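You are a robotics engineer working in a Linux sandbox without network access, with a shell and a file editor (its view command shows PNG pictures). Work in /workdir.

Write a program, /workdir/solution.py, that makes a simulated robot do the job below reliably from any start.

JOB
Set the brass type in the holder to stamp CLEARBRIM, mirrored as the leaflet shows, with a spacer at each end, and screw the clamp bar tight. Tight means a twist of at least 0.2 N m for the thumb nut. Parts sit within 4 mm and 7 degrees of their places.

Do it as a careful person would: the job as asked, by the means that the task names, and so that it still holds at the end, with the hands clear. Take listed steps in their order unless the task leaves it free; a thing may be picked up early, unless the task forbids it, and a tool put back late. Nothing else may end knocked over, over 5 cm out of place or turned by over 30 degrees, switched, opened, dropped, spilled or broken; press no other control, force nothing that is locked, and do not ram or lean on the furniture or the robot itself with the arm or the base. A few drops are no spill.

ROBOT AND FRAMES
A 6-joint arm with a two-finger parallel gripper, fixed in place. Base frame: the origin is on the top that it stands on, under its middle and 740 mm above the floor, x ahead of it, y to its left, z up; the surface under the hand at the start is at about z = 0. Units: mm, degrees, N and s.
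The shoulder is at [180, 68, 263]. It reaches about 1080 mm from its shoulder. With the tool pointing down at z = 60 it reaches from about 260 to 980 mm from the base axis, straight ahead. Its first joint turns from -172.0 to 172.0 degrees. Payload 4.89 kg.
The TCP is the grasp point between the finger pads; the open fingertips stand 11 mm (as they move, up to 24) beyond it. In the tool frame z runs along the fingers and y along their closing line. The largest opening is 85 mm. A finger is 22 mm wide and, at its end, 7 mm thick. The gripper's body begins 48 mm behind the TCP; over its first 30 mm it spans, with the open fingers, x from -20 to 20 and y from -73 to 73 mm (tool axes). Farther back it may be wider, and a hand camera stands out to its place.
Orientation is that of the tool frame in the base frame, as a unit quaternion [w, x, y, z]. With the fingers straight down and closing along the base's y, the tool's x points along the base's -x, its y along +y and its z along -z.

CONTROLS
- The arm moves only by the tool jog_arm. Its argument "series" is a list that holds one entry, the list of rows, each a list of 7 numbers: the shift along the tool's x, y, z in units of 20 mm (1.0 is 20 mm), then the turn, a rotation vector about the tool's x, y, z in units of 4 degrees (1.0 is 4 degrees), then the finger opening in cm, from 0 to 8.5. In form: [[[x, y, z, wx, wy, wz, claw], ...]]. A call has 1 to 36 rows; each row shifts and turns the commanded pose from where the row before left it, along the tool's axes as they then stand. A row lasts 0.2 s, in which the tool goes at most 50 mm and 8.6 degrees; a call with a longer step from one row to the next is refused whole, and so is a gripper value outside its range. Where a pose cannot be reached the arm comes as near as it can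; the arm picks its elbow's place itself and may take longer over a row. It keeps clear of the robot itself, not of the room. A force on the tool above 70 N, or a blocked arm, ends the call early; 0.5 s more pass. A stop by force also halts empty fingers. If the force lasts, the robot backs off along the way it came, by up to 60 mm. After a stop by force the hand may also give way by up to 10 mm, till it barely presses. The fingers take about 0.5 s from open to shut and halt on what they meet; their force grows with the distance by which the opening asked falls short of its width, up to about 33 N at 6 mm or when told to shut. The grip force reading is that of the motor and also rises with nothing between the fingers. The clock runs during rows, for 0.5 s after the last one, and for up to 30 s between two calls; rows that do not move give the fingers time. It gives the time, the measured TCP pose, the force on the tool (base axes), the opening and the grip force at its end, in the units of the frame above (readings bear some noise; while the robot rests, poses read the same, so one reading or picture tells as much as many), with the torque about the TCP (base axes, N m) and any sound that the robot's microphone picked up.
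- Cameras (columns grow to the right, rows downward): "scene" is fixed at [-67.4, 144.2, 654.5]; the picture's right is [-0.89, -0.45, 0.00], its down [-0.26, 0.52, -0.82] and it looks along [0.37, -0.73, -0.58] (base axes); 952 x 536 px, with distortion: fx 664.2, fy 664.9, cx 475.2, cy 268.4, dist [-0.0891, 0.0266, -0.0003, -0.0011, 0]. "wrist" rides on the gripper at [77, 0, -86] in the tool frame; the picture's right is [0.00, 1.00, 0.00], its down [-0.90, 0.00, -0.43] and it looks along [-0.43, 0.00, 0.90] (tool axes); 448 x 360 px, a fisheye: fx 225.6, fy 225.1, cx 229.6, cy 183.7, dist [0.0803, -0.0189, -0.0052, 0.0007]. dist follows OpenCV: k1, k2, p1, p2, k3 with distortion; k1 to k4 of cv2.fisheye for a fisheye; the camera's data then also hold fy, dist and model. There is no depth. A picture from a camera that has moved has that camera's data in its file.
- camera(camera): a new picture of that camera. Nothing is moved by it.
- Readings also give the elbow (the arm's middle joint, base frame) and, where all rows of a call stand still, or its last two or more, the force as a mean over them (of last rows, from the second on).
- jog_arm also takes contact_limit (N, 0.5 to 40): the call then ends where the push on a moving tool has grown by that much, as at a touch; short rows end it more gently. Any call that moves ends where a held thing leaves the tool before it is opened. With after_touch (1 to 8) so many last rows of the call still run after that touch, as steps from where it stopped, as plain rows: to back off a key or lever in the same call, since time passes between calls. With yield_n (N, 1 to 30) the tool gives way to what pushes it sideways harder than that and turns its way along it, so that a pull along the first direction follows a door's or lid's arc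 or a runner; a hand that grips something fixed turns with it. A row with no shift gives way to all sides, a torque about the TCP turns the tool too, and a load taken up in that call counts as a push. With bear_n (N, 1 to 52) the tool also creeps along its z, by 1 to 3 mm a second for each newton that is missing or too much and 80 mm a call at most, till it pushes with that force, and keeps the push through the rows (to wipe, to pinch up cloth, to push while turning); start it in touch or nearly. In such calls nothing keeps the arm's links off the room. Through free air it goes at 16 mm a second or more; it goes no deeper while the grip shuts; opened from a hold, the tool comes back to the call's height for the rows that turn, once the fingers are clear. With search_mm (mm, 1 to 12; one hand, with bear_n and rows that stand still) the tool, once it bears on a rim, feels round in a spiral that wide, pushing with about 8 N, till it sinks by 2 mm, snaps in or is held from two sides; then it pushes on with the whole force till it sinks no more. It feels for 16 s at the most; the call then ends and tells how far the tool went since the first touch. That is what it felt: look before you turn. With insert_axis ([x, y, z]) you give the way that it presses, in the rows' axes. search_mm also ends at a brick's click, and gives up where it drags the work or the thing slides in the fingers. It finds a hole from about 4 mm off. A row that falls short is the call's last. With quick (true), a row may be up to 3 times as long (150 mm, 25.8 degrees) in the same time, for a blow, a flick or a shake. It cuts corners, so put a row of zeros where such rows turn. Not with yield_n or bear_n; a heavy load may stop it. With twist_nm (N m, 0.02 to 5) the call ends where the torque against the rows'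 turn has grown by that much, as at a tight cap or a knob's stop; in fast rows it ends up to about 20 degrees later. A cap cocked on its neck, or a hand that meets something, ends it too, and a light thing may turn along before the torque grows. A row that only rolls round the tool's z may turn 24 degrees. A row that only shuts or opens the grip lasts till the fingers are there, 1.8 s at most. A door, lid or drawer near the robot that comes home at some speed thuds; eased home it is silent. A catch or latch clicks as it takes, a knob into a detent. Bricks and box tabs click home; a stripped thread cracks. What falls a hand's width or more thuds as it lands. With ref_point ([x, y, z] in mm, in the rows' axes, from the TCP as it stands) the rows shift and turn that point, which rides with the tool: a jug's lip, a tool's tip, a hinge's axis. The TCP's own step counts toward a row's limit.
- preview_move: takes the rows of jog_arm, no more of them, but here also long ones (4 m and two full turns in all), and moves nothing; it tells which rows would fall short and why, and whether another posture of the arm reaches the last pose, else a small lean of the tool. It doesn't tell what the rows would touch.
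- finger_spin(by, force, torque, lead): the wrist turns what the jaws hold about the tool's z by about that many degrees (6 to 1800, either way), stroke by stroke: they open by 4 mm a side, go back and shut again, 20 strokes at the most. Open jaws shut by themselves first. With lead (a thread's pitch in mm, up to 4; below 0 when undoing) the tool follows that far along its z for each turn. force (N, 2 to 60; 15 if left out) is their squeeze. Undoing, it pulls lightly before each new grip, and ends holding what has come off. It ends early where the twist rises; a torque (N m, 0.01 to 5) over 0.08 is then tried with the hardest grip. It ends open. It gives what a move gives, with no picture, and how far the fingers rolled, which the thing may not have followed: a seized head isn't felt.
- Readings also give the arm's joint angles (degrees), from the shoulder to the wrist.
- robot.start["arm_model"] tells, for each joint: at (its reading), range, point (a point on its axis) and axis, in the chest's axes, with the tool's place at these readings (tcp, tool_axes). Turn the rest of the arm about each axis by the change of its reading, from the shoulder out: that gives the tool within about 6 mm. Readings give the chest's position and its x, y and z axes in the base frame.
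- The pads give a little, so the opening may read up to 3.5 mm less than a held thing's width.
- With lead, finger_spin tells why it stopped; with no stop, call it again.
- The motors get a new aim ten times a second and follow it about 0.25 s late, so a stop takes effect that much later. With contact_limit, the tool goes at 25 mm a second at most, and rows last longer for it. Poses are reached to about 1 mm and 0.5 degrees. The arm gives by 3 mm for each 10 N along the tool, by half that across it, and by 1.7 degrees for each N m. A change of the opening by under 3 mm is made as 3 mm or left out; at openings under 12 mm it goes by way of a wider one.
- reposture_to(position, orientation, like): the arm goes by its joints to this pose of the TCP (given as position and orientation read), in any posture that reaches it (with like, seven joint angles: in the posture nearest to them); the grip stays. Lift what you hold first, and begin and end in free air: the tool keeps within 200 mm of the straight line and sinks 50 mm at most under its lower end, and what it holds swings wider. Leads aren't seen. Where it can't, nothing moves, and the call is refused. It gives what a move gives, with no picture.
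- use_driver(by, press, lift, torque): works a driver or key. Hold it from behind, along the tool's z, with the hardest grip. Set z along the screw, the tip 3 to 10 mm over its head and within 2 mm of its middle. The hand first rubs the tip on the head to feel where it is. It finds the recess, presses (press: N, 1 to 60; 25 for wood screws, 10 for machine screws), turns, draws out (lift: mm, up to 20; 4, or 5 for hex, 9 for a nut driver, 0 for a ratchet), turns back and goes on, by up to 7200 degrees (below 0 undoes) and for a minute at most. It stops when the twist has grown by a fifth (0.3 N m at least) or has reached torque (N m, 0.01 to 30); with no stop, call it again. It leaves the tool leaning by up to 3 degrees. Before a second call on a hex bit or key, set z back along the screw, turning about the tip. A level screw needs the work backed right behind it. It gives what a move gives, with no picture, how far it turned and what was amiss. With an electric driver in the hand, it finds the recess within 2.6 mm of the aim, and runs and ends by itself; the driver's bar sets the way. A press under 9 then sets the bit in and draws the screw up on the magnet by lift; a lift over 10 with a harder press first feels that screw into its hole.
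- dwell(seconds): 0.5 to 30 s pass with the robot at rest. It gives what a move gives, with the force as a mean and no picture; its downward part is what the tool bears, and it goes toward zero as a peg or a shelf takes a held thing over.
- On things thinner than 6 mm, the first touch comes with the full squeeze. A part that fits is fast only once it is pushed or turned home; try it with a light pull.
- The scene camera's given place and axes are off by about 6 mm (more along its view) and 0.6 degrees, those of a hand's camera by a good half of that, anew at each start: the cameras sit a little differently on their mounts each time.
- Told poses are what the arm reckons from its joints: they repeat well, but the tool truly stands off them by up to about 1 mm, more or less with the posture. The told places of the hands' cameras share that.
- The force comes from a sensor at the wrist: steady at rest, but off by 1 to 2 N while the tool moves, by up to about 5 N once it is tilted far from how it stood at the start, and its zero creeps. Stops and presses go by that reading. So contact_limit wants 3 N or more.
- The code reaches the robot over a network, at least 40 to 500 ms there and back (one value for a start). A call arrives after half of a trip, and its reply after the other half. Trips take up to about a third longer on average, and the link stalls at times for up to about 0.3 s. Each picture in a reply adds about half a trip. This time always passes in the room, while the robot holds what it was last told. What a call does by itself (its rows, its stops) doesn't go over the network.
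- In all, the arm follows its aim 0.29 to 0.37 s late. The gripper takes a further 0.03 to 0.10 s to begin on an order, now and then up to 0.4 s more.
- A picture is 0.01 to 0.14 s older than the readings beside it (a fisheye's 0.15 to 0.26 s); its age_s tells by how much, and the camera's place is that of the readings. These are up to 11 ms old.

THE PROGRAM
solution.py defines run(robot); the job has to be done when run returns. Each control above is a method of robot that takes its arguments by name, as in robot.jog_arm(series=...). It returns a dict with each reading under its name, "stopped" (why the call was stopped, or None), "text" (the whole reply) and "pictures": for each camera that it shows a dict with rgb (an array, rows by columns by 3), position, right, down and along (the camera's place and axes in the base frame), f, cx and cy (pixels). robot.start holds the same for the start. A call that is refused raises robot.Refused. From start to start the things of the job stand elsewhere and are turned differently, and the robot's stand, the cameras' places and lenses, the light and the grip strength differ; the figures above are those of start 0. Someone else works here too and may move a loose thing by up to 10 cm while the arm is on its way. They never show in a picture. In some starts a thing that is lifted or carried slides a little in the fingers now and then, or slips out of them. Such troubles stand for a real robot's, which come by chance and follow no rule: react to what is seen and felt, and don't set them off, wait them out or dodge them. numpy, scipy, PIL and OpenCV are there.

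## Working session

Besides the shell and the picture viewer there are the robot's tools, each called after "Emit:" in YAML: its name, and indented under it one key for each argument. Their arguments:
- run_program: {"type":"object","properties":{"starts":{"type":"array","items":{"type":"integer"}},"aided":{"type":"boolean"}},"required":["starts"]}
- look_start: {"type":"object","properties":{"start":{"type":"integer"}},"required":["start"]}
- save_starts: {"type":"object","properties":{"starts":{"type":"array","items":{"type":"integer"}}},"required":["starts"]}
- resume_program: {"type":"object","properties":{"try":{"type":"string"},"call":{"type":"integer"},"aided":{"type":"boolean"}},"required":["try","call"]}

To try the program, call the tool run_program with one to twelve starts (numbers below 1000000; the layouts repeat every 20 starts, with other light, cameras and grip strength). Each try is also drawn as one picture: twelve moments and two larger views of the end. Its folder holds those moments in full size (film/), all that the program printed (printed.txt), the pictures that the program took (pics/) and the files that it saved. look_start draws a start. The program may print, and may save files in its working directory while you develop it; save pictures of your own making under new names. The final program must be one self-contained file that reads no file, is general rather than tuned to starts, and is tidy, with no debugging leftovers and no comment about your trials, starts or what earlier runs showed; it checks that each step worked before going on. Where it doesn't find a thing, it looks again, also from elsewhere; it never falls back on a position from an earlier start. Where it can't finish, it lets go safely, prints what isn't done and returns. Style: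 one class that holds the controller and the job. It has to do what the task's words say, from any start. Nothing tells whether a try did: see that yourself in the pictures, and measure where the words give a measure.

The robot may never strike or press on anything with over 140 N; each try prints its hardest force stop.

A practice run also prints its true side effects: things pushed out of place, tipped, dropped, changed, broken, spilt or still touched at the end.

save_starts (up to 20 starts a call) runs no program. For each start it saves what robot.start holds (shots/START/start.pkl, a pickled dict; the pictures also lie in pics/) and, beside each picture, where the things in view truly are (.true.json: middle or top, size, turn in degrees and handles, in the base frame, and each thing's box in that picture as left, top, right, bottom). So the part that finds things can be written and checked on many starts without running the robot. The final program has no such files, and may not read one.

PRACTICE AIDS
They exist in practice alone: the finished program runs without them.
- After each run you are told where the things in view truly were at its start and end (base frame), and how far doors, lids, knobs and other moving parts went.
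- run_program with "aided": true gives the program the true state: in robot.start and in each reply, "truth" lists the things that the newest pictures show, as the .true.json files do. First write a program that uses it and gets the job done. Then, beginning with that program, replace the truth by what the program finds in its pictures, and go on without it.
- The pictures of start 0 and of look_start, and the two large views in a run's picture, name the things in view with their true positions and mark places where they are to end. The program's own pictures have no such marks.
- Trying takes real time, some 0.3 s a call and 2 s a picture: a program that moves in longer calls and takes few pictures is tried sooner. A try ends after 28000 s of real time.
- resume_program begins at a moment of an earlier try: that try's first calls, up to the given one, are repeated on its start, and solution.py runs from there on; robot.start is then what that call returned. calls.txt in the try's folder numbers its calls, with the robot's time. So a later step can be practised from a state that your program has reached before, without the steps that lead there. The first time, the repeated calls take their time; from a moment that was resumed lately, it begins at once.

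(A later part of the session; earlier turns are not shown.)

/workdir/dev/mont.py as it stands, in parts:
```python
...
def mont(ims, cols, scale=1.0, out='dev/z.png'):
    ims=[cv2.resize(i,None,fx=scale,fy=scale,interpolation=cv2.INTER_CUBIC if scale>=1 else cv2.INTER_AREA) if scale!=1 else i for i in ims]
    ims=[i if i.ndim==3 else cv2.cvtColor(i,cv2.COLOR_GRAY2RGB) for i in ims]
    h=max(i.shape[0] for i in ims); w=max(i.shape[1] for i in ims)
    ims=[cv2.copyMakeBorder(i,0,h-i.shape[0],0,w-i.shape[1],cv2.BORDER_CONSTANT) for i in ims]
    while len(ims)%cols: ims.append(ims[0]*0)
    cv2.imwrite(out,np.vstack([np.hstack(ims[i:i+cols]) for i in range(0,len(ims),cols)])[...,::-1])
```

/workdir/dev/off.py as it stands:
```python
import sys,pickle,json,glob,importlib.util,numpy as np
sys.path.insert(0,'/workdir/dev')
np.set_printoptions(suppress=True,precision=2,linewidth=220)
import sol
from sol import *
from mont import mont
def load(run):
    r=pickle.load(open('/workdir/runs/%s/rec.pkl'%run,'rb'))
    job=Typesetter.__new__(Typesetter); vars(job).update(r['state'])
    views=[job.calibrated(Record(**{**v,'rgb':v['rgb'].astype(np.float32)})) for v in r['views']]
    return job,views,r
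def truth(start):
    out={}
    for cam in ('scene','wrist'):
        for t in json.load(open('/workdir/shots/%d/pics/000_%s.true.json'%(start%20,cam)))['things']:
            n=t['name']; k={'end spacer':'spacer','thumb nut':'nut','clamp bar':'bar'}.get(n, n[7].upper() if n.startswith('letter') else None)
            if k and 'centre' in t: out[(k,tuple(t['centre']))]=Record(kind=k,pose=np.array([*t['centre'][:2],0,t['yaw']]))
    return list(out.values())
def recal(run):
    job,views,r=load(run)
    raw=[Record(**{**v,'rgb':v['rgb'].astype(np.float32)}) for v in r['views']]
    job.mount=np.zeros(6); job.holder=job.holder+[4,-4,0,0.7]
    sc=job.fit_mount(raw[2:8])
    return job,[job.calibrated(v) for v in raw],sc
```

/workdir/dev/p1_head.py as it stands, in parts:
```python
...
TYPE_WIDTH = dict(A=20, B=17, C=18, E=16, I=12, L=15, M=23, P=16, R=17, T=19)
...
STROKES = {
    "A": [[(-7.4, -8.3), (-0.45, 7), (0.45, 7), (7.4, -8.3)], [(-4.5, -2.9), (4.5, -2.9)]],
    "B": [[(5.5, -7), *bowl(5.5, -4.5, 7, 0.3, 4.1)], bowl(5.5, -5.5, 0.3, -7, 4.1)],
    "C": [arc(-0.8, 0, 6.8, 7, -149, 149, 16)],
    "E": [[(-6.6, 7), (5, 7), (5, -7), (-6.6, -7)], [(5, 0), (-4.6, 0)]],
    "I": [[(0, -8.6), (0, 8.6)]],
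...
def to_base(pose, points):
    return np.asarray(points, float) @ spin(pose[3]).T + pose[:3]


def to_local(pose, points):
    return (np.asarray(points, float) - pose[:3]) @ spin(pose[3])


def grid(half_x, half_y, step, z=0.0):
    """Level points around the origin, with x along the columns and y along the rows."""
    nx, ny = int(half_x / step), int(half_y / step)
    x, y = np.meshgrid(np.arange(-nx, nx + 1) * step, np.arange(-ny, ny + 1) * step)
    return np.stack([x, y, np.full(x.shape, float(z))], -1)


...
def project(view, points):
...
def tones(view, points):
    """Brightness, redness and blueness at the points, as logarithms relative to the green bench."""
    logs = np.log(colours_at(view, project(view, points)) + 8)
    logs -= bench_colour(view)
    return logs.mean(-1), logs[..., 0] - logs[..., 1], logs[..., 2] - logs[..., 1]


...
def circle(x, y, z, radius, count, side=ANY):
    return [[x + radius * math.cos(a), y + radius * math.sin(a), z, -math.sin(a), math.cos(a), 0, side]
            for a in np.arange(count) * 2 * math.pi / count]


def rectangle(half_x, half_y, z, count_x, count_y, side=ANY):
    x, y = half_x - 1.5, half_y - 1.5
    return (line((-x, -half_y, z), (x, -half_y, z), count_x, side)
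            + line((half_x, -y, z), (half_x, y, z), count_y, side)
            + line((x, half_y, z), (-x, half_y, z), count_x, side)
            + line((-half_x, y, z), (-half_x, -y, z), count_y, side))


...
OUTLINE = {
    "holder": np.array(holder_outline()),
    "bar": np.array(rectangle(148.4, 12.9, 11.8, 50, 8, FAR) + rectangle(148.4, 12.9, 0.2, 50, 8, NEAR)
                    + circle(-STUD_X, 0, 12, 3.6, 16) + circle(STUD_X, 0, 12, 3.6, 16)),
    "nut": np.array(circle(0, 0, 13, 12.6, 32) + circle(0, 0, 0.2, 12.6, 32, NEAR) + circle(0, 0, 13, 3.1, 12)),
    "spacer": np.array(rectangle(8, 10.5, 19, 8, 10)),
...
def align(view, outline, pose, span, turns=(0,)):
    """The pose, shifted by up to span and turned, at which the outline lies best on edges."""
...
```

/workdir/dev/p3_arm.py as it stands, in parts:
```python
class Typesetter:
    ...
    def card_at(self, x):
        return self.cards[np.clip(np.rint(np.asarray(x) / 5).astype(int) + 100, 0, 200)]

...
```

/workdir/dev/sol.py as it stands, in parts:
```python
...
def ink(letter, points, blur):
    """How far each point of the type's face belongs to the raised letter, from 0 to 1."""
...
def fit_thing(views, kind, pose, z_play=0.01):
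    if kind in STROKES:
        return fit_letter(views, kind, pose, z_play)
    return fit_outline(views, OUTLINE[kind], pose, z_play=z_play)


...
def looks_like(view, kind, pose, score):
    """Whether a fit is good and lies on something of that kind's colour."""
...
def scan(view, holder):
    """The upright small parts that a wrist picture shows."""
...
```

```bash
cd /workdir/runs && ls | tail -8; grep -n "set_nut" 018_start0/log.txt | head; awk '/> start_nut/{f=1} f' 018_start0/log.txt | cut -c1-260 | head -130
```

```text
016_start8
017_start8
018_start0
018_start1
018_start2
018_start3
018_start5
018_start6
935:> set_nut [<nut [ 215.37 -728.96   26.4   269.86]>] 
1010:> set_nut [<nut [ 215.37 -728.96   26.4   269.86]>] 
1071:> set_nut [<nut [ 215.37 -728.96   26.4   269.86]>] 
1130:> set_nut [<nut [ 215.37 -728.96   26.4   269.86]>] 
1189:> set_nut [<nut [ 215.37 -728.96   26.4   269.86]>] 
1248:> set_nut [<nut [ 215.37 -728.96   26.4   269.86]>] 
1307:> set_nut [<nut [ 215.37 -728.96   26.4   269.86]>] 
1352:    self.persist(self.set_nut, place)
1360:  File "solution.py", line 1103, in set_nut
> start_nut [<nut [ 215.37 -728.96   26.4   269.86]>] 
> take [nut [ 215.37 -728.96   26.4   269.86]] 
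> find [nut [ 215.37 -728.96   26.4 ]] 
< find <nut [ 305.99 -877.53    0.4    -8.5 ] 0.74>  
> choose_grip [<nut [ 305.99 -877.53    0.4    -8.5 ] 0.74> [ 215.37 -728.96   26.4   269.86]] 
   #456 preview every row is in reach
< choose_grip <nut [ 305.99 -877.53    0.4     6.5 ] 180 [ 305.99 -877.53    4.4 ] True 0>  
   #457 jog_arm t=670 [212.4, -509.8, 79.7] F [-0.1, 0.3, 0.8] Tz -0.01 gap 40.6  
   #458 jog_arm t=672 [260.5, -829.5, 79.1] F [-0.9, 0.8, 0.0] Tz -0.01 gap 40.6  
   #459 jog_arm t=673 [306.6, -877.9, 79.6] F [0.3, 0.7, 0.8] Tz 0.0 gap 40.6  
> look_at [<nut [ 305.99 -877.53    0.4    -8.5 ] 0.74>] 
   #460 view 81
< look_at None  
> find [nut [ 305.99 -877.53    0.4 ]] 
< find <nut [ 307.17 -878.43    0.4  -219.73] 0.81>  
> choose_grip [<nut [ 307.17 -878.43    0.4  -219.73] 0.81> [ 215.37 -728.96   26.4   269.86]] 
   #461 preview every row is in reach
< choose_grip <nut [ 307.17 -878.43    0.4     5.27] 180 [ 307.17 -878.43    4.4 ] True 0>  
> grasp [<nut [ 307.17 -878.43    0.4  -219.73] 0.81> <nut [ 307.17 -878.43    0.4     5.27] 180 [ 307.17 -878.43    4.4 ] True 0> [ 307.17 -878.43   55.  ]] 
   #462 jog_arm t=676 [306.9, -879.0, 79.8] F [-0.2, 0.8, 0.1] Tz 0.0 gap 32.4  
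   #463 jog_arm{'contact_limit': 4} t=679 [306.9, -878.6, 28.7] F [-0.5, 0.6, -0.2] Tz 0.0 gap 32.4  
   #464 jog_arm t=680 [306.9, -878.7, 28.7] F [0.1, 0.3, 0.6] Tz 0.0 gap 25.4  
   #465 view 82
   #466 jog_arm t=682 [307.0, -878.5, 34.9] F [0.0, 1.5, -0.7] Tz -0.03 gap 25.4  
< grasp None [ 0.24 -0.    4.47] 
< take None  
> carry [[ 215.37 -728.96   26.4   269.86]] 
   #467 jog_arm t=683 [307.2, -878.3, 74.7] F [0.0, 0.3, -0.9] Tz 0.01 gap 25.4  
   #468 jog_arm t=684 [259.9, -830.4, 75.3] F [-0.1, 0.1, -0.4] Tz -0.02 gap 25.4  
   #469 jog_arm t=687 [214.8, -729.3, 74.4] F [0.1, 0.4, -0.1] Tz 0.01 gap 25.4  
< carry 30.87  
> slid [] 
   #470 view 83
< slid False  [[  0.01   0.06   0.   -37.47] 0.78 0.69]
> touch_down [37.07] 
   #471 jog_arm{'contact_limit': 5} t=689 [215.2, -729.4, 63.9] F [0.8, 0.4, -0.5] Tz 0.02 gap 25.4  
   #472 jog_arm{'contact_limit': 3} t=691 [215.9, -729.2, 60.9] F [-0.4, 1.0, 0.5] Tz 0.01 gap 25.0 stopped in row 8: the force on the tool changed by as much as was aske {'stopped in row 8': "the force on the tool changed by as much as was asked; the commande
< touch_down -0.17  
< start_nut 30.87  
   #473 finger_spin{'by': 1800.0, 'force': 15, 'torque': 0.24000000000000002, 'lead': 1.0} t=753 [215.8, -729.3, 59.8] F [0.1, 0.4, 0.0] Tz -0.01 gap 37.1  {'fingers rolled': 1050.0, 'strokes': 7}
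   #474 finger_spin{'by': 1800.0, 'force': 15, 'torque': 0.24000000000000002, 'lead': 1.0} t=814 [215.7, -728.7, 58.5] F [0.2, 0.9, 0.0] Tz -0.01 gap 35.9  {'fingers rolled': 900.0, 'strokes': 6}
   #475 finger_spin{'by': 1598.686757600746, 'force': 15, 'torque': 0.24000000000000002, 'lead': 1.0} t=849 [215.5, -728.8, 58.1] F [-0.2, 0.7, 0.3] Tz 0.0 gap 35.9 the twist at the wrist rose to the torque asked for {'fingers rolled': 243.0, 'strokes': 4}
> tighten [30.87] 
   #476 jog_arm t=850 [215.7, -729.0, 55.1] F [-0.7, 1.4, 0.4] Tz -0.01 gap 35.9  
   #477 jog_arm t=851 [215.7, -729.1, 55.3] F [-1.4, 0.2, 0.5] Tz -0.06 gap 25.7  
   #478 jog_arm t=852 [215.7, -729.1, 55.2] F [-0.3, 0.0, 0.5] Tz 0.05 gap 25.4  
   #479 jog_arm t=853 [215.7, -729.1, 55.2] F [-0.1, 1.1, 0.3] Tz 0.03 gap 25.4  
   #480 jog_arm t=854 [215.6, -729.1, 55.2] F [-0.1, 0.5, 0.0] Tz 0.03 gap 25.0  
   #481 jog_arm t=855 [215.7, -729.1, 55.2] F [-0.3, 0.1, 0.2] Tz -0.08 gap 25.0  
   #482 jog_arm t=856 [215.6, -729.1, 55.2] F [-0.3, 0.5, -0.1] Tz 0.0 gap 35.5  
   #483 jog_arm t=857 [215.7, -729.1, 55.2] F [0.3, 0.9, 0.2] Tz 0.0 gap 35.5  
   #484 jog_arm t=858 [215.7, -729.1, 55.3] F [-0.2, 0.8, 1.2] Tz -0.07 gap 25.7  
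   #485 jog_arm t=859 [215.7, -729.1, 55.3] F [-0.4, 0.8, 0.3] Tz 0.11 gap 25.7  
   #486 jog_arm t=860 [215.7, -729.1, 55.3] F [-0.2, 0.9, 0.5] Tz 0.07 gap 25.7  
   #487 jog_arm t=861 [215.7, -729.1, 55.3] F [-0.5, 0.2, -0.3] Tz 0.01 gap 25.4  
   #488 jog_arm t=862 [215.7, -729.1, 55.3] F [-0.5, 0.4, 0.0] Tz 0.01 gap 25.0  
   #489 jog_arm t=863 [215.7, -729.1, 55.2] F [-0.5, 0.6, -0.2] Tz 0.0 gap 35.9  
   #490 jog_arm t=864 [215.7, -729.1, 55.2] F [0.1, 1.0, 0.0] Tz -0.01 gap 35.9  
   #491 jog_arm t=865 [215.7, -729.1, 55.3] F [-0.9, 1.1, 0.3] Tz 0.0 gap 26.1  
   #492 jog_arm t=866 [215.7, -729.1, 55.3] F [-1.0, 0.6, 0.4] Tz 0.15 gap 25.7  
   #493 jog_arm t=867 [215.7, -729.1, 55.3] F [-0.6, 1.2, 0.2] Tz 0.12 gap 25.7  
   #494 jog_arm t=868 [215.7, -729.2, 55.3] F [-0.4, 0.5, 0.3] Tz 0.09 gap 25.7  
   #495 jog_arm t=869 [215.7, -729.2, 55.3] F [-0.8, 0.9, 0.1] Tz 0.06 gap 25.4  
   #496 jog_arm t=870 [215.7, -729.2, 55.3] F [-0.5, 0.5, 0.4] Tz 0.0 gap 36.3  
< tighten 0.16  
   #497 jog_arm t=871 [215.9, -729.0, 88.9] F [-0.1, 0.5, -0.4] Tz -0.01 gap 36.3  
   #498 jog_arm t=873 [216.0, -729.1, 88.8] F [-0.4, 0.8, 0.1] Tz -0.01 gap 40.6  
   #499 view 84
> sits [<[ 215.96 -728.8    65.04]> <nut [ 215.37 -728.96   26.4   269.86]>] 
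< sits True  [[ 0.55  0.29 -0.  ] 0.00 0.66]
!! the nut is not tight; trying again
> recover [] 
   #500 jog_arm t=874 [215.9, -729.1, 88.8] F [-0.3, 0.6, 0.0] Tz 0.0 gap 40.6  
< recover None  
> set_nut [<nut [ 215.37 -728.96   26.4   269.86]>] 
> start_nut [<nut [ 215.37 -728.96   26.4   269.86]>] 
> take [nut [ 215.37 -728.96   26.4   269.86]] 
> find [nut [ 215.37 -728.96   26.4 ]] 
< find <nut [ 304.59 -270.51    0.4    87.68] 0.76>  
> choose_grip [<nut [ 304.59 -270.51    0.4    87.68] 0.76> [ 215.37 -728.96   26.4   269.86]] 
   #501 preview every row is in reach
< choose_grip <nut [ 304.59 -270.51    0.4   312.68] 180 [ 304.59 -270.51    4.4 ] True 0>  
   #502 jog_arm t=875 [216.0, -729.1, 88.8] F [0.1, 0.5, -0.4] Tz -0.01 gap 40.6  
   #503 jog_arm t=878 [262.4, -370.5, 79.2] F [0.1, 0.4, -0.1] Tz 0.01 gap 40.6  
   #504 jog_arm t=879 [305.0, -270.1, 79.4] F [-0.3, 1.3, 0.2] Tz -0.01 gap 40.6  
> look_at [<nut [ 304.59 -270.51    0.4    87.68] 0.76>] 
   #505 view 85
< look_at None  
> find [nut [ 304.59 -270.51    0.4 ]] 
< find <nut [ 305.07 -271.3     0.4    87.97] 0.81>  
> choose_grip [<nut [ 305.07 -271.3     0.4    87.97] 0.81> [ 215.37 -728.96   26.4   269.86]] 
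   #506 preview every row is in reach
< choose_grip <nut [ 305.07 -271.3     0.4   312.97] 180 [ 305.07 -271.3     4.4 ] True 0>  
> grasp [<nut [ 305.07 -271.3     0.4    87.97] 0.81> <nut [ 305.07 -271.3     0.4   312.97] 180 [ 305.07 -271.3     4.4 ] True 0> [ 305.07 -271.3    55.  ]] 
   #507 jog_arm t=882 [305.4, -271.4, 79.5] F [-0.3, 1.2, 0.3] Tz -0.01 gap 32.4  
   #508 jog_arm{'contact_limit': 4} t=885 [305.2, -271.9, 28.0] F [-0.1, 0.6, 0.1] Tz 0.01 gap 32.4  
   #509 jog_arm t=886 [305.3, -271.9, 28.0] F [-0.4, 0.8, 0.3] Tz 0.01 gap 24.2  
   #510 view 86
   #511 jog_arm t=888 [305.5, -271.9, 34.0] F [0.5, 0.6, -0.3] Tz 0.0 gap 24.2  
< grasp None [0.75 0.   3.72] 
< take None  
> carry [[ 215.37 -728.96   26.4   269.86]] 
   #512 jog_arm t=889 [305.3, -271.6, 73.8] F [-0.1, 0.7, -0.8] Tz -0.01 gap 24.2  
   #513 jog_arm t=891 [261.3, -370.6, 73.8] F [-0.3, 0.9, -0.3] Tz 0.02 gap 24.2  
   #514 jog_arm t=894 [215.6, -729.8, 72.4] F [0.2, 0.4, -0.1] Tz -0.01 gap 24.2  
< carry 30.12  
> slid [] 
   #515 view 87
< slid False  [[  0.18   0.16  -0.   -39.73] 0.80 0.62]
> touch_down [36.32] 
   #516 jog_arm{'contact_limit': 5} t=896 [216.0, -729.9, 66.9] F [0.0, 0.8, 0.5] Tz 0.01 gap 24.2 stopped in row 4: the force on the tool changed by as much as was aske {'stopped in row 4': "the force on the tool changed by as much as was asked; the commanded
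< touch_down 6.58  
   #517 jog_arm{'bear_n': 4, 'search_mm': 3} t=914 [219.2, -729.6, 67.0] F [-0.5, 0.9, 3.8] Tz 0.02 gap 24.2  {'the tool went since the first touch': [3.2, 0.3, 0.0]}
!! the nut did not go onto the stud; trying again
> recover [] 
> open_to_gap [] 
   #518 dwell{'seconds': 0.6} t=915 [219.1, -729.7, 67.0] F [1.0, 1.9, 3.7] Tz 0.02 gap 24.2  
< open_to_gap 24.20  
> put_aside [] 
> carry [[ 130.4  -719.96    0.4   269.86]] 
   #519 jog_arm t=916 [218.4, -729.2, 72.3] F [-0.2, 0.6, 0.0] Tz 0.01 gap 24.2  
   #520 jog_arm t=918 [129.5, -723.0, 73.0] F [-0.1, 0.4, 0.3] Tz 0.01 gap 24.2  
< carry 4.12  
> touch_down [4.12 5] 
   #521 jog_arm{'contact_limit': 5} t=921 [129.9, -722.8, 30.2] F [-0.2, 0.4, -0.4] Tz 0.02 gap 24.2  
   #522 jog_arm{'contact_limit': 3} t=923 [129.9, -722.9, 28.3] F [-0.4, 0.6, 0.9] Tz 0.0 gap 24.2 stopped in row 7: the force on the tool changed by as much as was aske {'stopped in row 7': "the force on the tool changed by as much as was asked; the commanded
< touch_down 0.18  
> release [] 
   #523 jog_arm t=924 [129.9, -722.9, 28.2] F [0.3, 0.3, 0.5] Tz 0.0 gap 31.2  
   #524 jog_arm t=926 [130.0, -722.5, 79.0] F [-0.4, 0.7, -0.2] Tz -0.03 gap 31.2  
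```

```bash
cd /workdir/runs && ls 018_start0; sed -n 470,478p 018_start0/calls.txt | cut -c1-200; for r in 018_start1 018_start3; do echo $r; awk '/> start_nut/{f=1} f' $r/log.txt | grep -E "finger_spin|tighten|touch_down|start_nut" | head -12 | cut -c1-260; done
cat > /workdir/solution.py <<'E'
def run(robot):
    def show(n, r): print(n, r['position'][2], 'Tz', r['torque'][2], 'gap', r['finger_gap'], 'grip', r['gripper_force'], 'j6', r['joint angles'][-1], (r['stopped'] or '')[:90], r.get('fingers rolled'), r.get('strokes'))
    show('s', robot.start)
    for tq in (0.24, 0.26, 0.28, 0.30, 0.33, 0.36, 0.4):
        show('spin %.2f' % tq, robot.finger_spin(by=60, force=33, torque=tq, lead=1.0))
    for tw in (0.24, 0.28, 0.32, 0.36, 0.4):
        r = robot.jog_arm(series=[[[0, 0, 0, 0, 0, -2, 3.6]] * 4])
        show('shut', robot.jog_arm(series=[[[0, 0, 0, 0, 0, 0, 0]]]))
        show('roll %.2f' % tw, robot.jog_arm(series=[[[0, 0, 0, 0, 0, 0.5, 0]] * 16], twist_nm=tw))
        r = robot.jog_arm(series=[[[0, 0, 0, 0, 0, 0, 3.6]]])
E
```

```text
calls.txt
film
film.png
log.txt
pics
printed.txt
rec.pkl
solution.py
470 687.1 s camera
471 688.7 s jog_arm
472 691.0 s jog_arm
473 753.3 s finger_spin
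474 814.2 s finger_spin
475 849.0 s finger_spin
476 850.1 s jog_arm
477 851.2 s jog_arm
478 852.2 s jog_arm
018_start1
> start_nut [<nut [ 421.54 -215.98   26.4   180.09]>] 
> touch_down [36.97] 
< touch_down 4.43  
< start_nut 30.77  
   #492 finger_spin{'by': 1800.0, 'force': 15, 'torque': 0.24000000000000002, 'lead': 1.0} t=784 [423.1, -216.0, 57.5] F [0.0, 0.0, 0.3] Tz 0.0 gap 37.2  {'fingers rolled': 1100.0, 'strokes': 7}
   #493 finger_spin{'by': 1270.7539018286718, 'force': 15, 'torque': 0.24000000000000002, 'lead': 1.0} t=845 [421.9, -216.1, 54.4] F [0.2, -0.2, -0.3] Tz 0.0 gap 37.2  {'fingers rolled': 900.0, 'strokes': 6}
   #494 finger_spin{'by': 154.33818562627627, 'force': 15, 'torque': 0.24000000000000002, 'lead': 1.0} t=869 [421.5, -216.0, 54.2] F [0.1, 0.1, 0.2] Tz -0.01 gap 37.2  {'fingers rolled': 154.0, 'strokes': 3}
   #495 finger_spin{'by': 90.0, 'force': 15, 'torque': 0.24000000000000002, 'lead': 1.0} t=888 [421.5, -215.9, 54.5] F [0.2, -0.2, -0.3] Tz -0.01 gap 36.4 the twist at the wrist rose to the torque asked for {'fingers rolled': 21.0, 'strokes': 2}
> tighten [30.77] 
< tighten 0.14  
> start_nut [<nut [ 421.54 -215.98   26.4   180.09]>] 
> touch_down [36.12] 
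018_start3
> start_nut [<nut [ 179.99 -485.93   26.6   135.13]>] 
> start_nut [<nut [ 179.99 -485.93   26.6   135.13]>] 
> touch_down [36.42] 
< touch_down 5.58  
< start_nut 30.22  
   #565 finger_spin{'by': 1800.0, 'force': 15, 'torque': 0.24000000000000002, 'lead': 1.0} t=842 [180.3, -485.6, 57.0] F [0.1, 0.2, 0.1] Tz 0.0 gap 38.8  {'fingers rolled': 1100.0, 'strokes': 7}
   #566 finger_spin{'by': 1289.4481783463502, 'force': 15, 'torque': 0.24000000000000002, 'lead': 1.0} t=905 [181.0, -485.8, 53.6] F [0.7, 0.1, 0.3] Tz 0.01 gap 38.8  {'fingers rolled': 900.0, 'strokes': 6}
   #567 finger_spin{'by': 90.0, 'force': 15, 'torque': 0.24000000000000002, 'lead': 1.0} t=926 [180.6, -485.6, 53.4] F [0.3, 0.4, 0.5] Tz 0.01 gap 38.8  {'fingers rolled': 90.0, 'strokes': 2}
> tighten [30.22] 
< tighten 0.05  
> start_nut [<nut [ 179.99 -485.93   26.6   135.13]>] 
> touch_down [37.43] 
```

Emit:
resume_program:
  try: "018_start0"
  call: 475

```text
start 0: the program ran to its end; ended at 963 s after 27 calls; force stops 0; side effects: none; picture: runs/019_start0/film.png
truly, at the start (base frame, mm): end spacer middle [331.0, -318.0, 10.0], turned -61.0 degrees; letter c type middle [159.0, -766.0, 12.0], turned -169.0 degrees; letter l type middle [124.0, -412.0, 12.0], turned 54.0 degrees; letter e type middle [238.0, -400.0, 12.0], turned 73.0 degrees; letter a type middle [316.0, -453.0, 12.0], turned -104.0 degrees; letter r type middle [123.0, -676.0, 12.0], turned -77.0 degrees; letter b type middle [126.0, -577.0, 12.0], turned -30.0 degrees; letter r type middle [162.0, -877.0, 12.0], turned -149.0 degrees; letter i type middle [150.0, -481.0, 12.0], turned -74.0 degrees; letter m type middle [159.0, -631.0, 12.0], turned -93.0 degrees; end spacer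 middle [253.0, -792.0, 10.0], turned -39.0 degrees; clamp bar middle [54.0, -659.0, 6.0], turned -98.0 degrees; thumb nut middle [306.0, -877.0, 7.0], turned 108.0 degrees; thumb nut middle [305.0, -271.0, 7.0], turned 20.0 degrees; leaflet middle [522.0, -421.0, 133.0], turned -98.0 degrees; letter p type middle [135.0, -513.0, 12.0], turned -94.0 degrees
truly, at the end (base frame, mm): end spacer middle [240.0, -516.0, 28.0], turned -90.0 degrees; letter c type middle [240.0, -670.0, 30.0], turned -90.0 degrees; letter l type middle [240.0, -653.0, 30.0], turned -90.0 degrees; letter e type middle [240.0, -638.0, 30.0], turned -90.0 degrees; letter a type middle [240.0, -620.0, 30.0], turned -90.0 degrees; letter r type middle [240.0, -602.0, 30.0], turned -90.0 degrees; letter b type middle [240.0, -584.0, 30.0], turned -90.0 degrees; letter r type middle [240.0, -567.0, 30.0], turned -90.0 degrees; letter i type middle [240.0, -553.0, 30.0], turned -90.0 degrees; letter m type middle [240.0, -535.0, 30.0], turned -90.0 degrees; end spacer middle [240.0, -687.0, 28.0], turned 90.0 degrees; clamp bar middle [216.0, -600.0, 20.0], turned -90.0 degrees; thumb nut middle [216.0, -729.0, 32.0], turned -19.0 degrees; thumb nut middle [305.0, -271.0, 7.0], turned 20.0 degrees; letter t type middle [195.0, -825.0, 12.0], turned -90.0 degrees; letter p type middle [135.0, -513.0, 12.0], turned -94.0 degrees
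s 58.0 Tz 0.0 gap 35.9 grip 0.0 j6 -11.4 the twist at the wrist rose to the torque asked for 243.0 4
spin 0.24 58.1 Tz 0.0 gap 35.9 grip 0.1 j6 -7.7 the twist at the wrist rose to the torque asked for 1.0 2
spin 0.26 58.2 Tz 0.0 gap 35.9 grip 0.0 j6 -4.3 the twist at the wrist rose to the torque asked for 1.0 2
spin 0.28 58.3 Tz 0.01 gap 36.3 grip 0.1 j6 -3.6 the twist at the wrist rose to the torque asked for 1.0 2
spin 0.30 58.5 Tz -0.02 gap 36.3 grip 0.0 j6 -2.8 the twist at the wrist rose to the torque asked for 0.0 2
spin 0.33 58.7 Tz 0.0 gap 36.3 grip 0.1 j6 -0.7 the twist at the wrist rose to the torque asked for 1.0 2
spin 0.36 58.7 Tz -0.02 gap 36.7 grip 0.0 j6 58.9  60.0 1
spin 0.40 58.8 Tz -0.01 gap 39.4 grip 0.1 j6 89.5 the twist at the wrist rose to the torque asked for 48.0 2
shut 59.0 Tz 0.07 gap 25.7 grip 32.8 j6 57.5  None None
roll 0.24 59.0 Tz -0.12 gap 25.7 grip 32.5 j6 58.0 stopped in row 3: the torque grew by the amount asked; the commanded pose is now the measu None None
shut 59.0 Tz -0.06 gap 25.7 grip 33.1 j6 25.8  None None
roll 0.28 59.0 Tz -0.16 gap 24.2 grip 32.7 j6 43.0 stopped in row 11: the torque grew by the amount asked; the commanded pose is now the meas None None
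shut 59.0 Tz 0.03 gap 25.7 grip 32.9 j6 10.6  None None
roll 0.32 59.0 Tz -0.02 gap 25.7 grip 32.9 j6 11.5 stopped in row 3: the torque grew by the amount asked; the commanded pose is now the measu None None
shut 59.0 Tz 0.02 gap 26.1 grip 32.6 j6 -20.4  None None
roll 0.36 59.0 Tz -0.09 gap 24.2 grip 32.9 j6 -1.3 stopped in row 12: the torque grew by the amount asked; the commanded pose is now the meas None None
shut 59.0 Tz 0.02 gap 25.7 grip 32.8 j6 -33.3  None None
roll 0.40 59.0 Tz 0.23 gap 24.2 grip 32.7 j6 -1.9  None None
```

```bash
cd /workdir/runs && for r in 018_start0 018_start1 018_start2 018_start3 018_start5 018_start6; do echo $r; grep -B2 "^< slid" $r/log.txt | grep -v "^> slid" | grep -v '^--' | paste - - | awk '{$1="";print}' | cut -c1-110 | grep True; grep '^!!' $r/log.txt | cut -c1-80 | uniq -c | head -12; done; cat ../dev/mont.py
```

```text
018_start0
 view 68 < slid True [[ 2.68 1.51 0. -1.63] 0.69 1.00]
 view 71 < slid True [[ 1.04 -0.08 0. -0.01] 0.71 0.69]
      1 !! the fingers did not get round the spacer; trying again
      1 !! the L does not sit in its place; trying again
      2 !! the spacer slid in the fingers; trying again
      1 !! the nut is not tight; trying again
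      6 !! the nut did not go onto the stud; trying again
      1 !! n.py", line 1216, in g
018_start1
 view 19 < slid True [[-12.24 0.15 -0. 0.58] 0.50 0.85]
      1 !! the spacer slid in the fingers; trying again
      1 !! the fingers did not get round the R; trying again
      1 !! the B was not picked up; trying again
      1 !! the nut is not tight; trying again
      6 !! the nut did not go onto the stud; trying again
      1 !! n.py", line 1216, in g
018_start2
      1 !! the A slipped in the fingers; trying again
      1 !! the R slipped in the fingers; trying again
      6 !! the R was not picked up; trying again
      1 !! ^^
018_start3
 view 69 < slid True [[-0.56 -2.74 -0. -1.23] 0.86 1.00]
      1 !! the spacer slid in the fingers; trying again
      1 !! the nut was not picked up; trying again
      1 !! the nut is not tight; trying again
      5 !! the nut did not go onto the stud; trying again
      1 !! n.py", line 1216, in g
018_start5
 view 65 < slid True [[ -0.32 -20.4 0. -0.79] 0.00 1.00]
 view 68 < slid True [[ -0.73 -51.93 0. -0.99] 0.00 0.70]
 view 71 < slid True [[ 1.32 -39.57 0. -0.63] 0.00 1.00]
 view 74 < slid True [[ 0.17 -47.85 0. 0.22] 0.00 1.00]
 view 77 < slid True [[ -2.22 -0.89 0. -15.1 ] 0.26 0.25]
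 view 80 < slid True [[ 0.06 -28.18 0. -0.42] 0.00 0.71]
 view 83 < slid True [[-0.04 -1.35 -0. 0.17] 0.95 1.00]
      7 !! the spacer slid in the fingers; trying again
      1 !! py", line 1216, in g
018_start6
      1 !! the L slipped in the fingers; trying again
      6 !! no loose L was found; trying again
      1 !! ear[:3])
import sys, pickle, cv2, numpy as np
def mont(ims, cols, scale=1.0, out='dev/z.png'):
    ims=[cv2.resize(i,None,fx=scale,fy=scale,interpolation=cv2.INTER_CUBIC if scale>=1 else cv2.INTER_AREA) if scale!=1 else i for i in ims]
    ims=[i if i.ndim==3 else cv2.cvtColor(i,cv2.COLOR_GRAY2RGB) for i in ims]
    h=max(i.shape[0] for i in ims); w=max(i.shape[1] for i in ims)
    ims=[cv2.copyMakeBorder(i,0,h-i.shape[0],0,w-i.shape[1],cv2.BORDER_CONSTANT) for i in ims]
    while len(ims)%cols: ims.append(ims[0]*0)
    cv2.imwrite(out,np.vstack([np.hstack(ims[i:i+cols]) for i in range(0,len(ims),cols)])[...,::-1])
```

```bash
cd /workdir && python3 - <<'E'
import sys; sys.path.insert(0,'dev')
from off import *
ims=[]
for run,ks in (('018_start5',(64,65,67,68,70,71,76,77,82,83)),('018_start0',(67,68,70,71)),('018_start1',(18,19)),('018_start3',(68,69))):
    job,views,r=load(run)
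    for k in ks:
        v=views[k]; c=project(v,v.tip).astype(int)
        im=v.rgb[c[1]-60:c[1]+40,c[0]-50:c[0]+50].astype(np.uint8).copy()
        im=cv2.resize(im,None,fx=2.4,fy=2.4,interpolation=cv2.INTER_CUBIC)
        cv2.putText(im,'%s %d'%(run[-1],k),(3,14),0,0.5,(255,255,0),1); ims.append(im)
mont(ims,6)
E
```

```text
(no output)
```

View /workdir/dev/z.png

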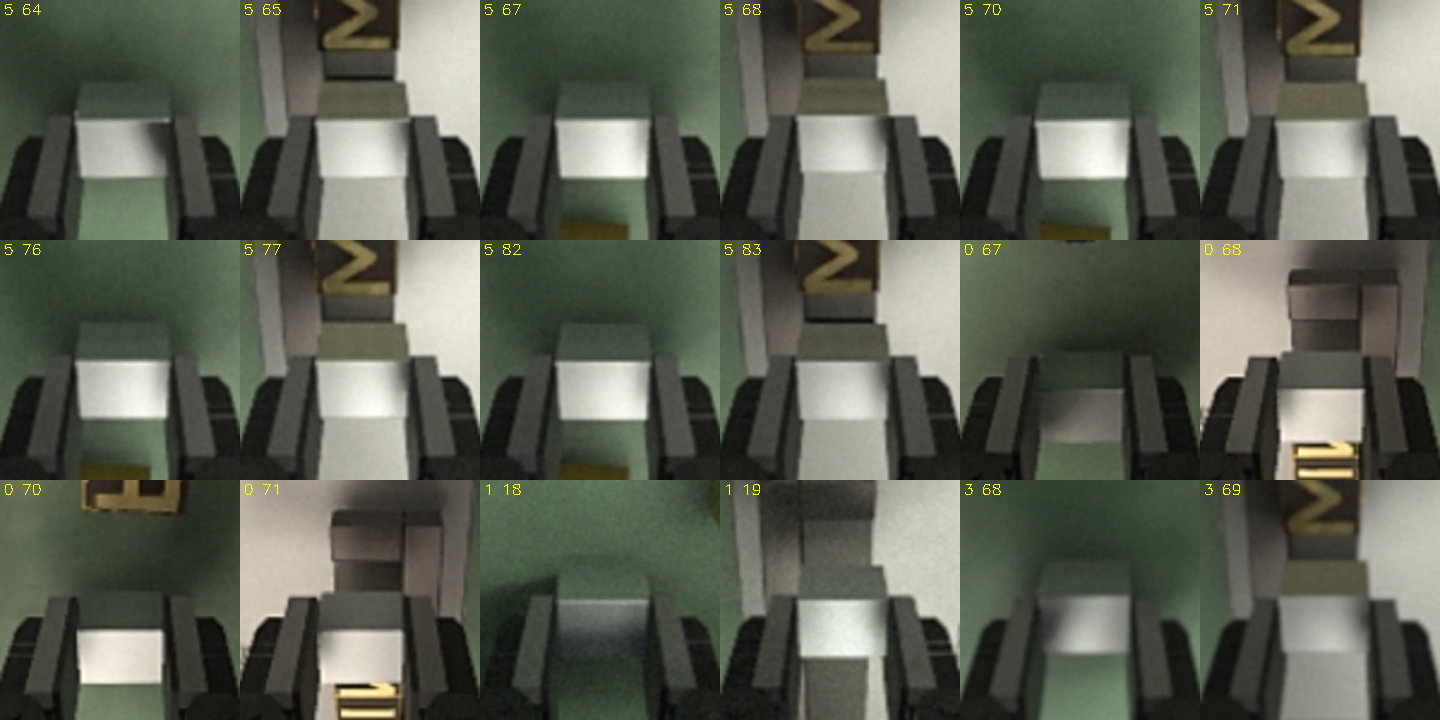

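```bash
cd /workdir/runs && for r in 018_start0 018_start1 018_start2 018_start3 018_start5; do echo $r; grep -E "^> look_at|view [0-9]|^< find |^> survey|^> grasp" $r/log.txt | python3 -c "
import sys
L=[l.strip() for l in sys.stdin]
seen={}
for i,l in enumerate(L):
    if l.startswith('> look_at') and i+2<len(L) and L[i+2].startswith('> survey'):
        k=l.split('<')[1].split()[0]; seen[k]=seen.get(k,0)+1
        if seen[k]<=2: print(l[10:70],L[i+1])
print(seen)
"; done
```

```text
018_start0
{}
018_start1
[<B [ 509.17 -119.47    0.4   278.42] 0.96>] #237 view 45
[<B [ 508.99 -119.63    0.4   278.69] 0.96>] #246 view 47
{'B': 9}
018_start2
[<R [ 540.23 -203.74   14.7   272.66] 0.98>] #279 view 51
[<R [ 540.35 -203.9    14.7   272.72] 0.98>] #290 view 53
{'R': 59}
018_start3
[<I [ 287.59 -780.61    0.6   104.53] 0.93>] #259 view 49
[<I [ 286.33 -780.87    0.6   103.47] 0.99>] #272 view 51
[<nut [ 533.57 -644.91    0.6   127.09] 0.76>] #457 view 80
[<nut [ 531.77 -645.4     0.6    45.34] 0.75>] #466 view 82
{'I': 5, 'nut': 12}
018_start5
[<C [457.11 -90.65  -0.   252.89] 0.99>] #98 view 23
[<C [456.83 -90.3   -0.   252.14] 0.98>] #107 view 25
{'C': 2}
```

```bash
cd /workdir && cat > dev/t9.py <<'E'
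import sys; sys.path.insert(0,'dev')
from off import *
ims=[]
for run,k,kind,pose in (('018_start1',45,'B',[509.17,-119.47,0.4,278.42]),('018_start2',51,'R',[540.23,-203.74,14.7,272.66]),('018_start3',49,'I',[287.59,-780.61,0.6,104.53]),('018_start3',51,'I',[286.33,-780.87,0.6,103.47]),('018_start3',80,'nut',[533.57,-644.91,0.6,127]),('018_start5',23,'C',[457.11,-90.65,0,252.89])):
    job,views,r=load(run); v=views[k]; pose=np.array(pose)
    p,s=fit_thing([v],kind,pose if kind!='nut' else align(v,OUTLINE['nut'],pose,4))
    print(run,k,kind,p-pose,s,looks_like(v,kind,p,s),[(t.kind,round(t.score,2)) for t in scan(v,job.holder)], to_local(job.holder,p[:3]), job.card_at(to_local(job.holder,p[:3])[0]))
    if kind in STROKES:
        face = grid(TYPE_WIDTH[kind] / 2 - 2.5, 8, 1, 23); light, red, _ = tones(v, to_base(p, face))
        _, rr, rb = tones(v, to_base(p, np.array(rectangle(TYPE_WIDTH[kind] / 2, 10.5, 21, 10, 10))[:, :3]))
        print('   ', light[ink(kind, face, 0.3) > 0.8].mean(), np.percentile(red, 15), np.mean(rr-rb))
    else:
        light, red, blue = tones(v, to_base(p, np.array(circle(0, 0, 13, 8, 24))[:, :3])); print('   ',light.mean(),light.std(),red.mean(),blue.mean())
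    ims.append(v.rgb.astype(np.uint8))
mont(ims,3)
E
python3 dev/t9.py
```

```text
018_start1 45 B [-0.23  0.12 -0.   -1.34] 0.7324644018254398 False [('R', np.float64(0.99)), ('M', np.float64(0.98)), ('P', np.float64(0.97)), ('spacer', np.float64(0.79))] [  41.26 -111.5    -0.  ] 300.0
    -0.13747971 0.28050804 0.32999873
018_start2 51 R [ 0.34 -0.3   0.    1.73] 0.8492866376562072 False [('M', np.float64(0.99))] [ 59.8  -27.36  14.  ] 300.0
    -0.34316167 0.27569103 0.31735
018_start3 49 I [ 0.4  -0.93 -0.   -0.05] 0.9435407041742069 False [] [-156.3   118.31   -0.  ] 155.0
    -0.24260375 0.29521775 0.29226366
018_start3 51 I [ 1.5   0.23 -0.    0.85] 0.9445803104306876 False [] [-155.54  117.79   -0.  ] 155.0
    -0.25163037 0.29584396 0.3059833
018_start3 80 nut [  0.64  -1.04  -0.   -49.78] 0.6949152542372882 False [] [-235.14 -151.49   -0.  ] 155.0
    -1.3416868 0.17912151 0.2270819 0.22102301
018_start5 23 C [-0.09  1.06 -0.   -1.04] 0.8414015601625693 False [('R', np.float64(0.98)), ('R', np.float64(0.97))] [ 143.14 -141.34   -0.  ] 165.0
    0.08212866 0.25911522 0.3025956
```

View /workdir/dev/z.png

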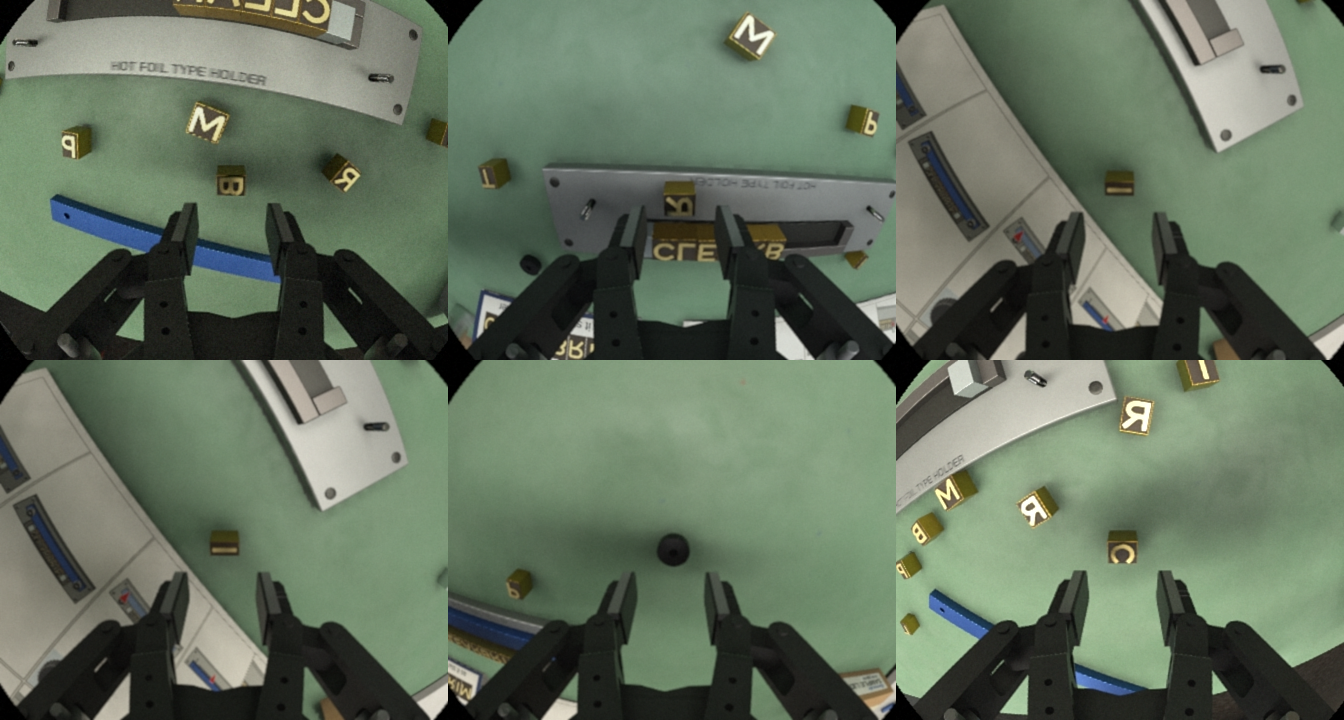

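```bash
cd /workdir/runs && grep -B12 -A16 "did not get round" 018_start0/log.txt | cut -c1-210; echo ......; grep -B12 -A3 "did not get round" 018_start1/log.txt | cut -c1-210; echo ....; grep -B42 "L does not sit" 018_start0/log.txt | cut -c1-170
```

```text
   #69 jog_arm t=132 [257.9, -794.1, 78.4] F [0.3, 0.9, -0.6] Tz 0.0 gap 40.2  
> look_at [<spacer [ 253.48 -791.75    0.4   -38.5 ] 1.00>] 
   #70 view 17
< look_at None  
> find [spacer [ 253.48 -791.75    0.4 ]] 
< find <spacer [ 253.42 -790.61    0.4   -38.75] 1.00>  
> choose_grip [<spacer [ 253.42 -790.61    0.4   -38.75] 1.00> [ 240.07 -686.92   18.2   269.86]] 
   #71 preview every row is in reach
< choose_grip <spacer [ 253.42 -790.61    0.4   141.25] 180 [ 256.54 -793.12   11.9 ] True 0>  
> grasp [<spacer [ 253.42 -790.61    0.4   -38.75] 1.00> <spacer [ 253.42 -790.61    0.4   141.25] 180 [ 256.54 -793.12   11.9 ] True 0> [ 256.54 -793.12   55.  ]] 
   #72 jog_arm t=135 [257.5, -792.9, 79.0] F [-1.0, -0.4, -0.6] Tz 0.0 gap 28.1  
   #73 jog_arm{'contact_limit': 4} t=138 [257.4, -793.5, 37.2] F [0.3, -0.2, 0.4] Tz 0.0 gap 28.1 stopped in row 11: the force on the tool changed by as much as was ask {'stopped in row 11': "the force on the t
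!! the fingers did not get round the spacer; trying again
> recover [] 
   #74 jog_arm t=140 [257.4, -793.1, 79.5] F [-0.1, 0.0, -0.1] Tz -0.01 gap 28.1  
< recover None  
> set_piece [<spacer [ 240.07 -686.92   18.2   269.86]>] 
> take [spacer [ 240.07 -686.92   18.2   269.86]] 
> find [spacer [ 240.07 -686.92   18.2 ]] 
< find <spacer [ 253.42 -790.61    0.4   -38.75] 1.00>  
> choose_grip [<spacer [ 253.42 -790.61    0.4   -38.75] 1.00> [ 240.07 -686.92   18.2   269.86]] 
   #75 preview every row is in reach
< choose_grip <spacer [ 253.42 -790.61    0.4   141.25] 180 [ 256.54 -793.12   11.9 ] True 0>  
   #76 jog_arm t=141 [257.4, -793.1, 79.6] F [0.0, 0.3, -0.5] Tz 0.0 gap 40.2  
   #77 jog_arm t=142 [256.5, -793.4, 79.5] F [0.2, -0.1, 0.1] Tz -0.02 gap 40.2  
> look_at [<spacer [ 253.42 -790.61    0.4   -38.75] 1.00>] 
   #78 view 18
< look_at None  
> find [spacer [ 253.42 -790.61    0.4 ]] 
......
   #205 jog_arm t=318 [475.5, -164.5, 79.2] F [0.6, 0.3, 0.3] Tz 0.0 gap 40.5  
> look_at [<R [ 471.99 -163.64    0.4   162.29] 0.98>] 
   #206 view 40
< look_at None  
> find [R [ 471.99 -163.64    0.4 ]] 
< find <R [ 472.58 -163.38    0.4   162.59] 0.98>  
> choose_grip [<R [ 472.58 -163.38    0.4   162.59] 0.98> [ 549.18 -240.39   18.2   180.09]] 
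   #207 preview every row is in reach
< choose_grip <R [ 472.58 -163.38    0.4   162.59] 0 [ 475.92 -164.43   11.9 ] True 0>  
> grasp [<R [ 472.58 -163.38    0.4   162.59] 0.98> <R [ 472.58 -163.38    0.4   162.59] 0 [ 475.92 -164.43   11.9 ] True 0> [ 475.92 -164.43   55.  ]] 
   #208 jog_arm t=322 [475.6, -164.6, 79.1] F [0.8, 0.0, 0.4] Tz -0.01 gap 28.4  
   #209 jog_arm{'contact_limit': 4} t=325 [475.9, -165.1, 37.1] F [0.3, 0.5, 1.4] Tz 0.01 gap 28.4 stopped in row 11: the force on the tool changed by as much as was ask {'stopped in row 11': "the force on the 
!! the fingers did not get round the R; trying again
> recover [] 
   #210 jog_arm t=327 [475.3, -164.8, 79.2] F [0.0, 0.2, 0.0] Tz -0.01 gap 28.4  
< recover None  
....
   #127 jog_arm{'contact_limit': 4} t=218 [121.4, -415.2, 35.4] F [0.3, -0.3, -0.1] Tz 0.0 gap 28.5  
   #128 jog_arm t=219 [121.4, -415.2, 35.4] F [0.2, -0.1, 0.5] Tz -0.01 gap 21.1  
   #129 view 27
   #130 jog_arm t=220 [121.7, -415.3, 41.5] F [0.2, -0.2, -1.2] Tz -0.02 gap 21.1  
< grasp None [-5.31  0.   11.17] 
< take None  
> carry [[ 238.66 -649.42   18.2   269.86]] 
   #131 jog_arm t=221 [121.7, -415.0, 81.2] F [0.4, -0.7, -0.4] Tz 0.01 gap 21.1  
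   #132 jog_arm t=226 [238.2, -644.6, 80.6] F [-0.1, -0.1, -0.5] Tz 0.01 gap 21.1  
< carry 29.37  
> slid [] 
   #133 view 28
< slid False  [[-0.08 -0.11 -0.    0.72] 0.93 0.95]
> touch_down [29.37] 
   #134 jog_arm{'contact_limit': 5} t=228 [238.0, -644.7, 55.8] F [-0.2, -0.1, -0.9] Tz 0.03 gap 21.1  
   #135 jog_arm{'contact_limit': 3} t=230 [238.0, -644.8, 53.7] F [0.2, -0.2, 0.4] Tz 0.01 gap 21.1 stopped in row 8: the force on the tool changed by as much as was aske
< touch_down 0.33  
   #136 jog_arm t=231 [238.2, -645.0, 54.3] F [0.0, -0.8, -0.5] Tz 0.0 gap 21.1  
   #137 jog_arm{'contact_limit': 3} t=234 [240.2, -644.8, 53.9] F [-2.7, -1.1, -0.5] Tz -0.04 gap 21.1  
   #138 jog_arm{'contact_limit': 3} t=236 [240.5, -645.4, 53.7] F [-3.4, -0.4, -0.3] Tz -0.05 gap 21.1 stopped in row 5: the force on the tool changed by as much as was a
   #139 jog_arm t=237 [240.3, -645.1, 53.6] F [-4.0, -1.2, -0.7] Tz -0.04 gap 21.1  
> release [] 
   #140 jog_arm t=238 [241.7, -645.7, 53.4] F [-0.6, 0.0, 0.2] Tz 0.0 gap 27.3  
   #141 jog_arm t=239 [241.8, -645.2, 78.9] F [0.1, -0.2, -0.7] Tz -0.01 gap 27.3  
   #142 jog_arm t=241 [241.8, -645.2, 78.8] F [-0.1, -0.1, 0.1] Tz -0.02 gap 40.6  
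< release None  
   #143 view 29
> sits [<[ 241.59 -645.12   54.86]> <L [ 240.15 -653.42   18.2   269.86]>] 
< sits False  [[-3.3  -0.42 -0.  ] 0.45 0.98]
   #144 preview every row is in reach
   #145 jog_arm t=242 [240.7, -645.3, 124.6] F [-0.1, -0.7, -0.5] Tz -0.02 gap 40.6  
   #146 jog_arm t=245 [261.5, -652.9, 125.0] F [-0.3, 0.0, -0.4] Tz -0.01 gap 40.6  
   #147 jog_arm t=246 [302.5, -653.6, 124.6] F [-0.4, -0.5, 0.2] Tz 0.02 gap 40.6  
   #148 view 30
> sits [<[ 302.45 -653.5   100.51]> <L [ 240.15 -653.42   18.2   269.86]>] 
< sits False  [[-3.88  0.18 -0.  ] 0.72 0.98]
   #149 preview every row is in reach
   #150 jog_arm t=248 [260.8, -653.7, 124.3] F [0.1, -0.2, -0.1] Tz 0.01 gap 40.6  
   #151 jog_arm t=253 [178.2, -682.9, 124.0] F [-0.2, 0.0, 0.1] Tz 0.02 gap 40.6  
   #152 view 31
> sits [<[ 178.23 -683.14  100.06]> <L [ 240.15 -653.42   18.2   269.86]>] 
< sits False  [[-4.37 -0.17 -0.  ] 0.42 0.98]
!! the L does not sit in its place; trying again
```

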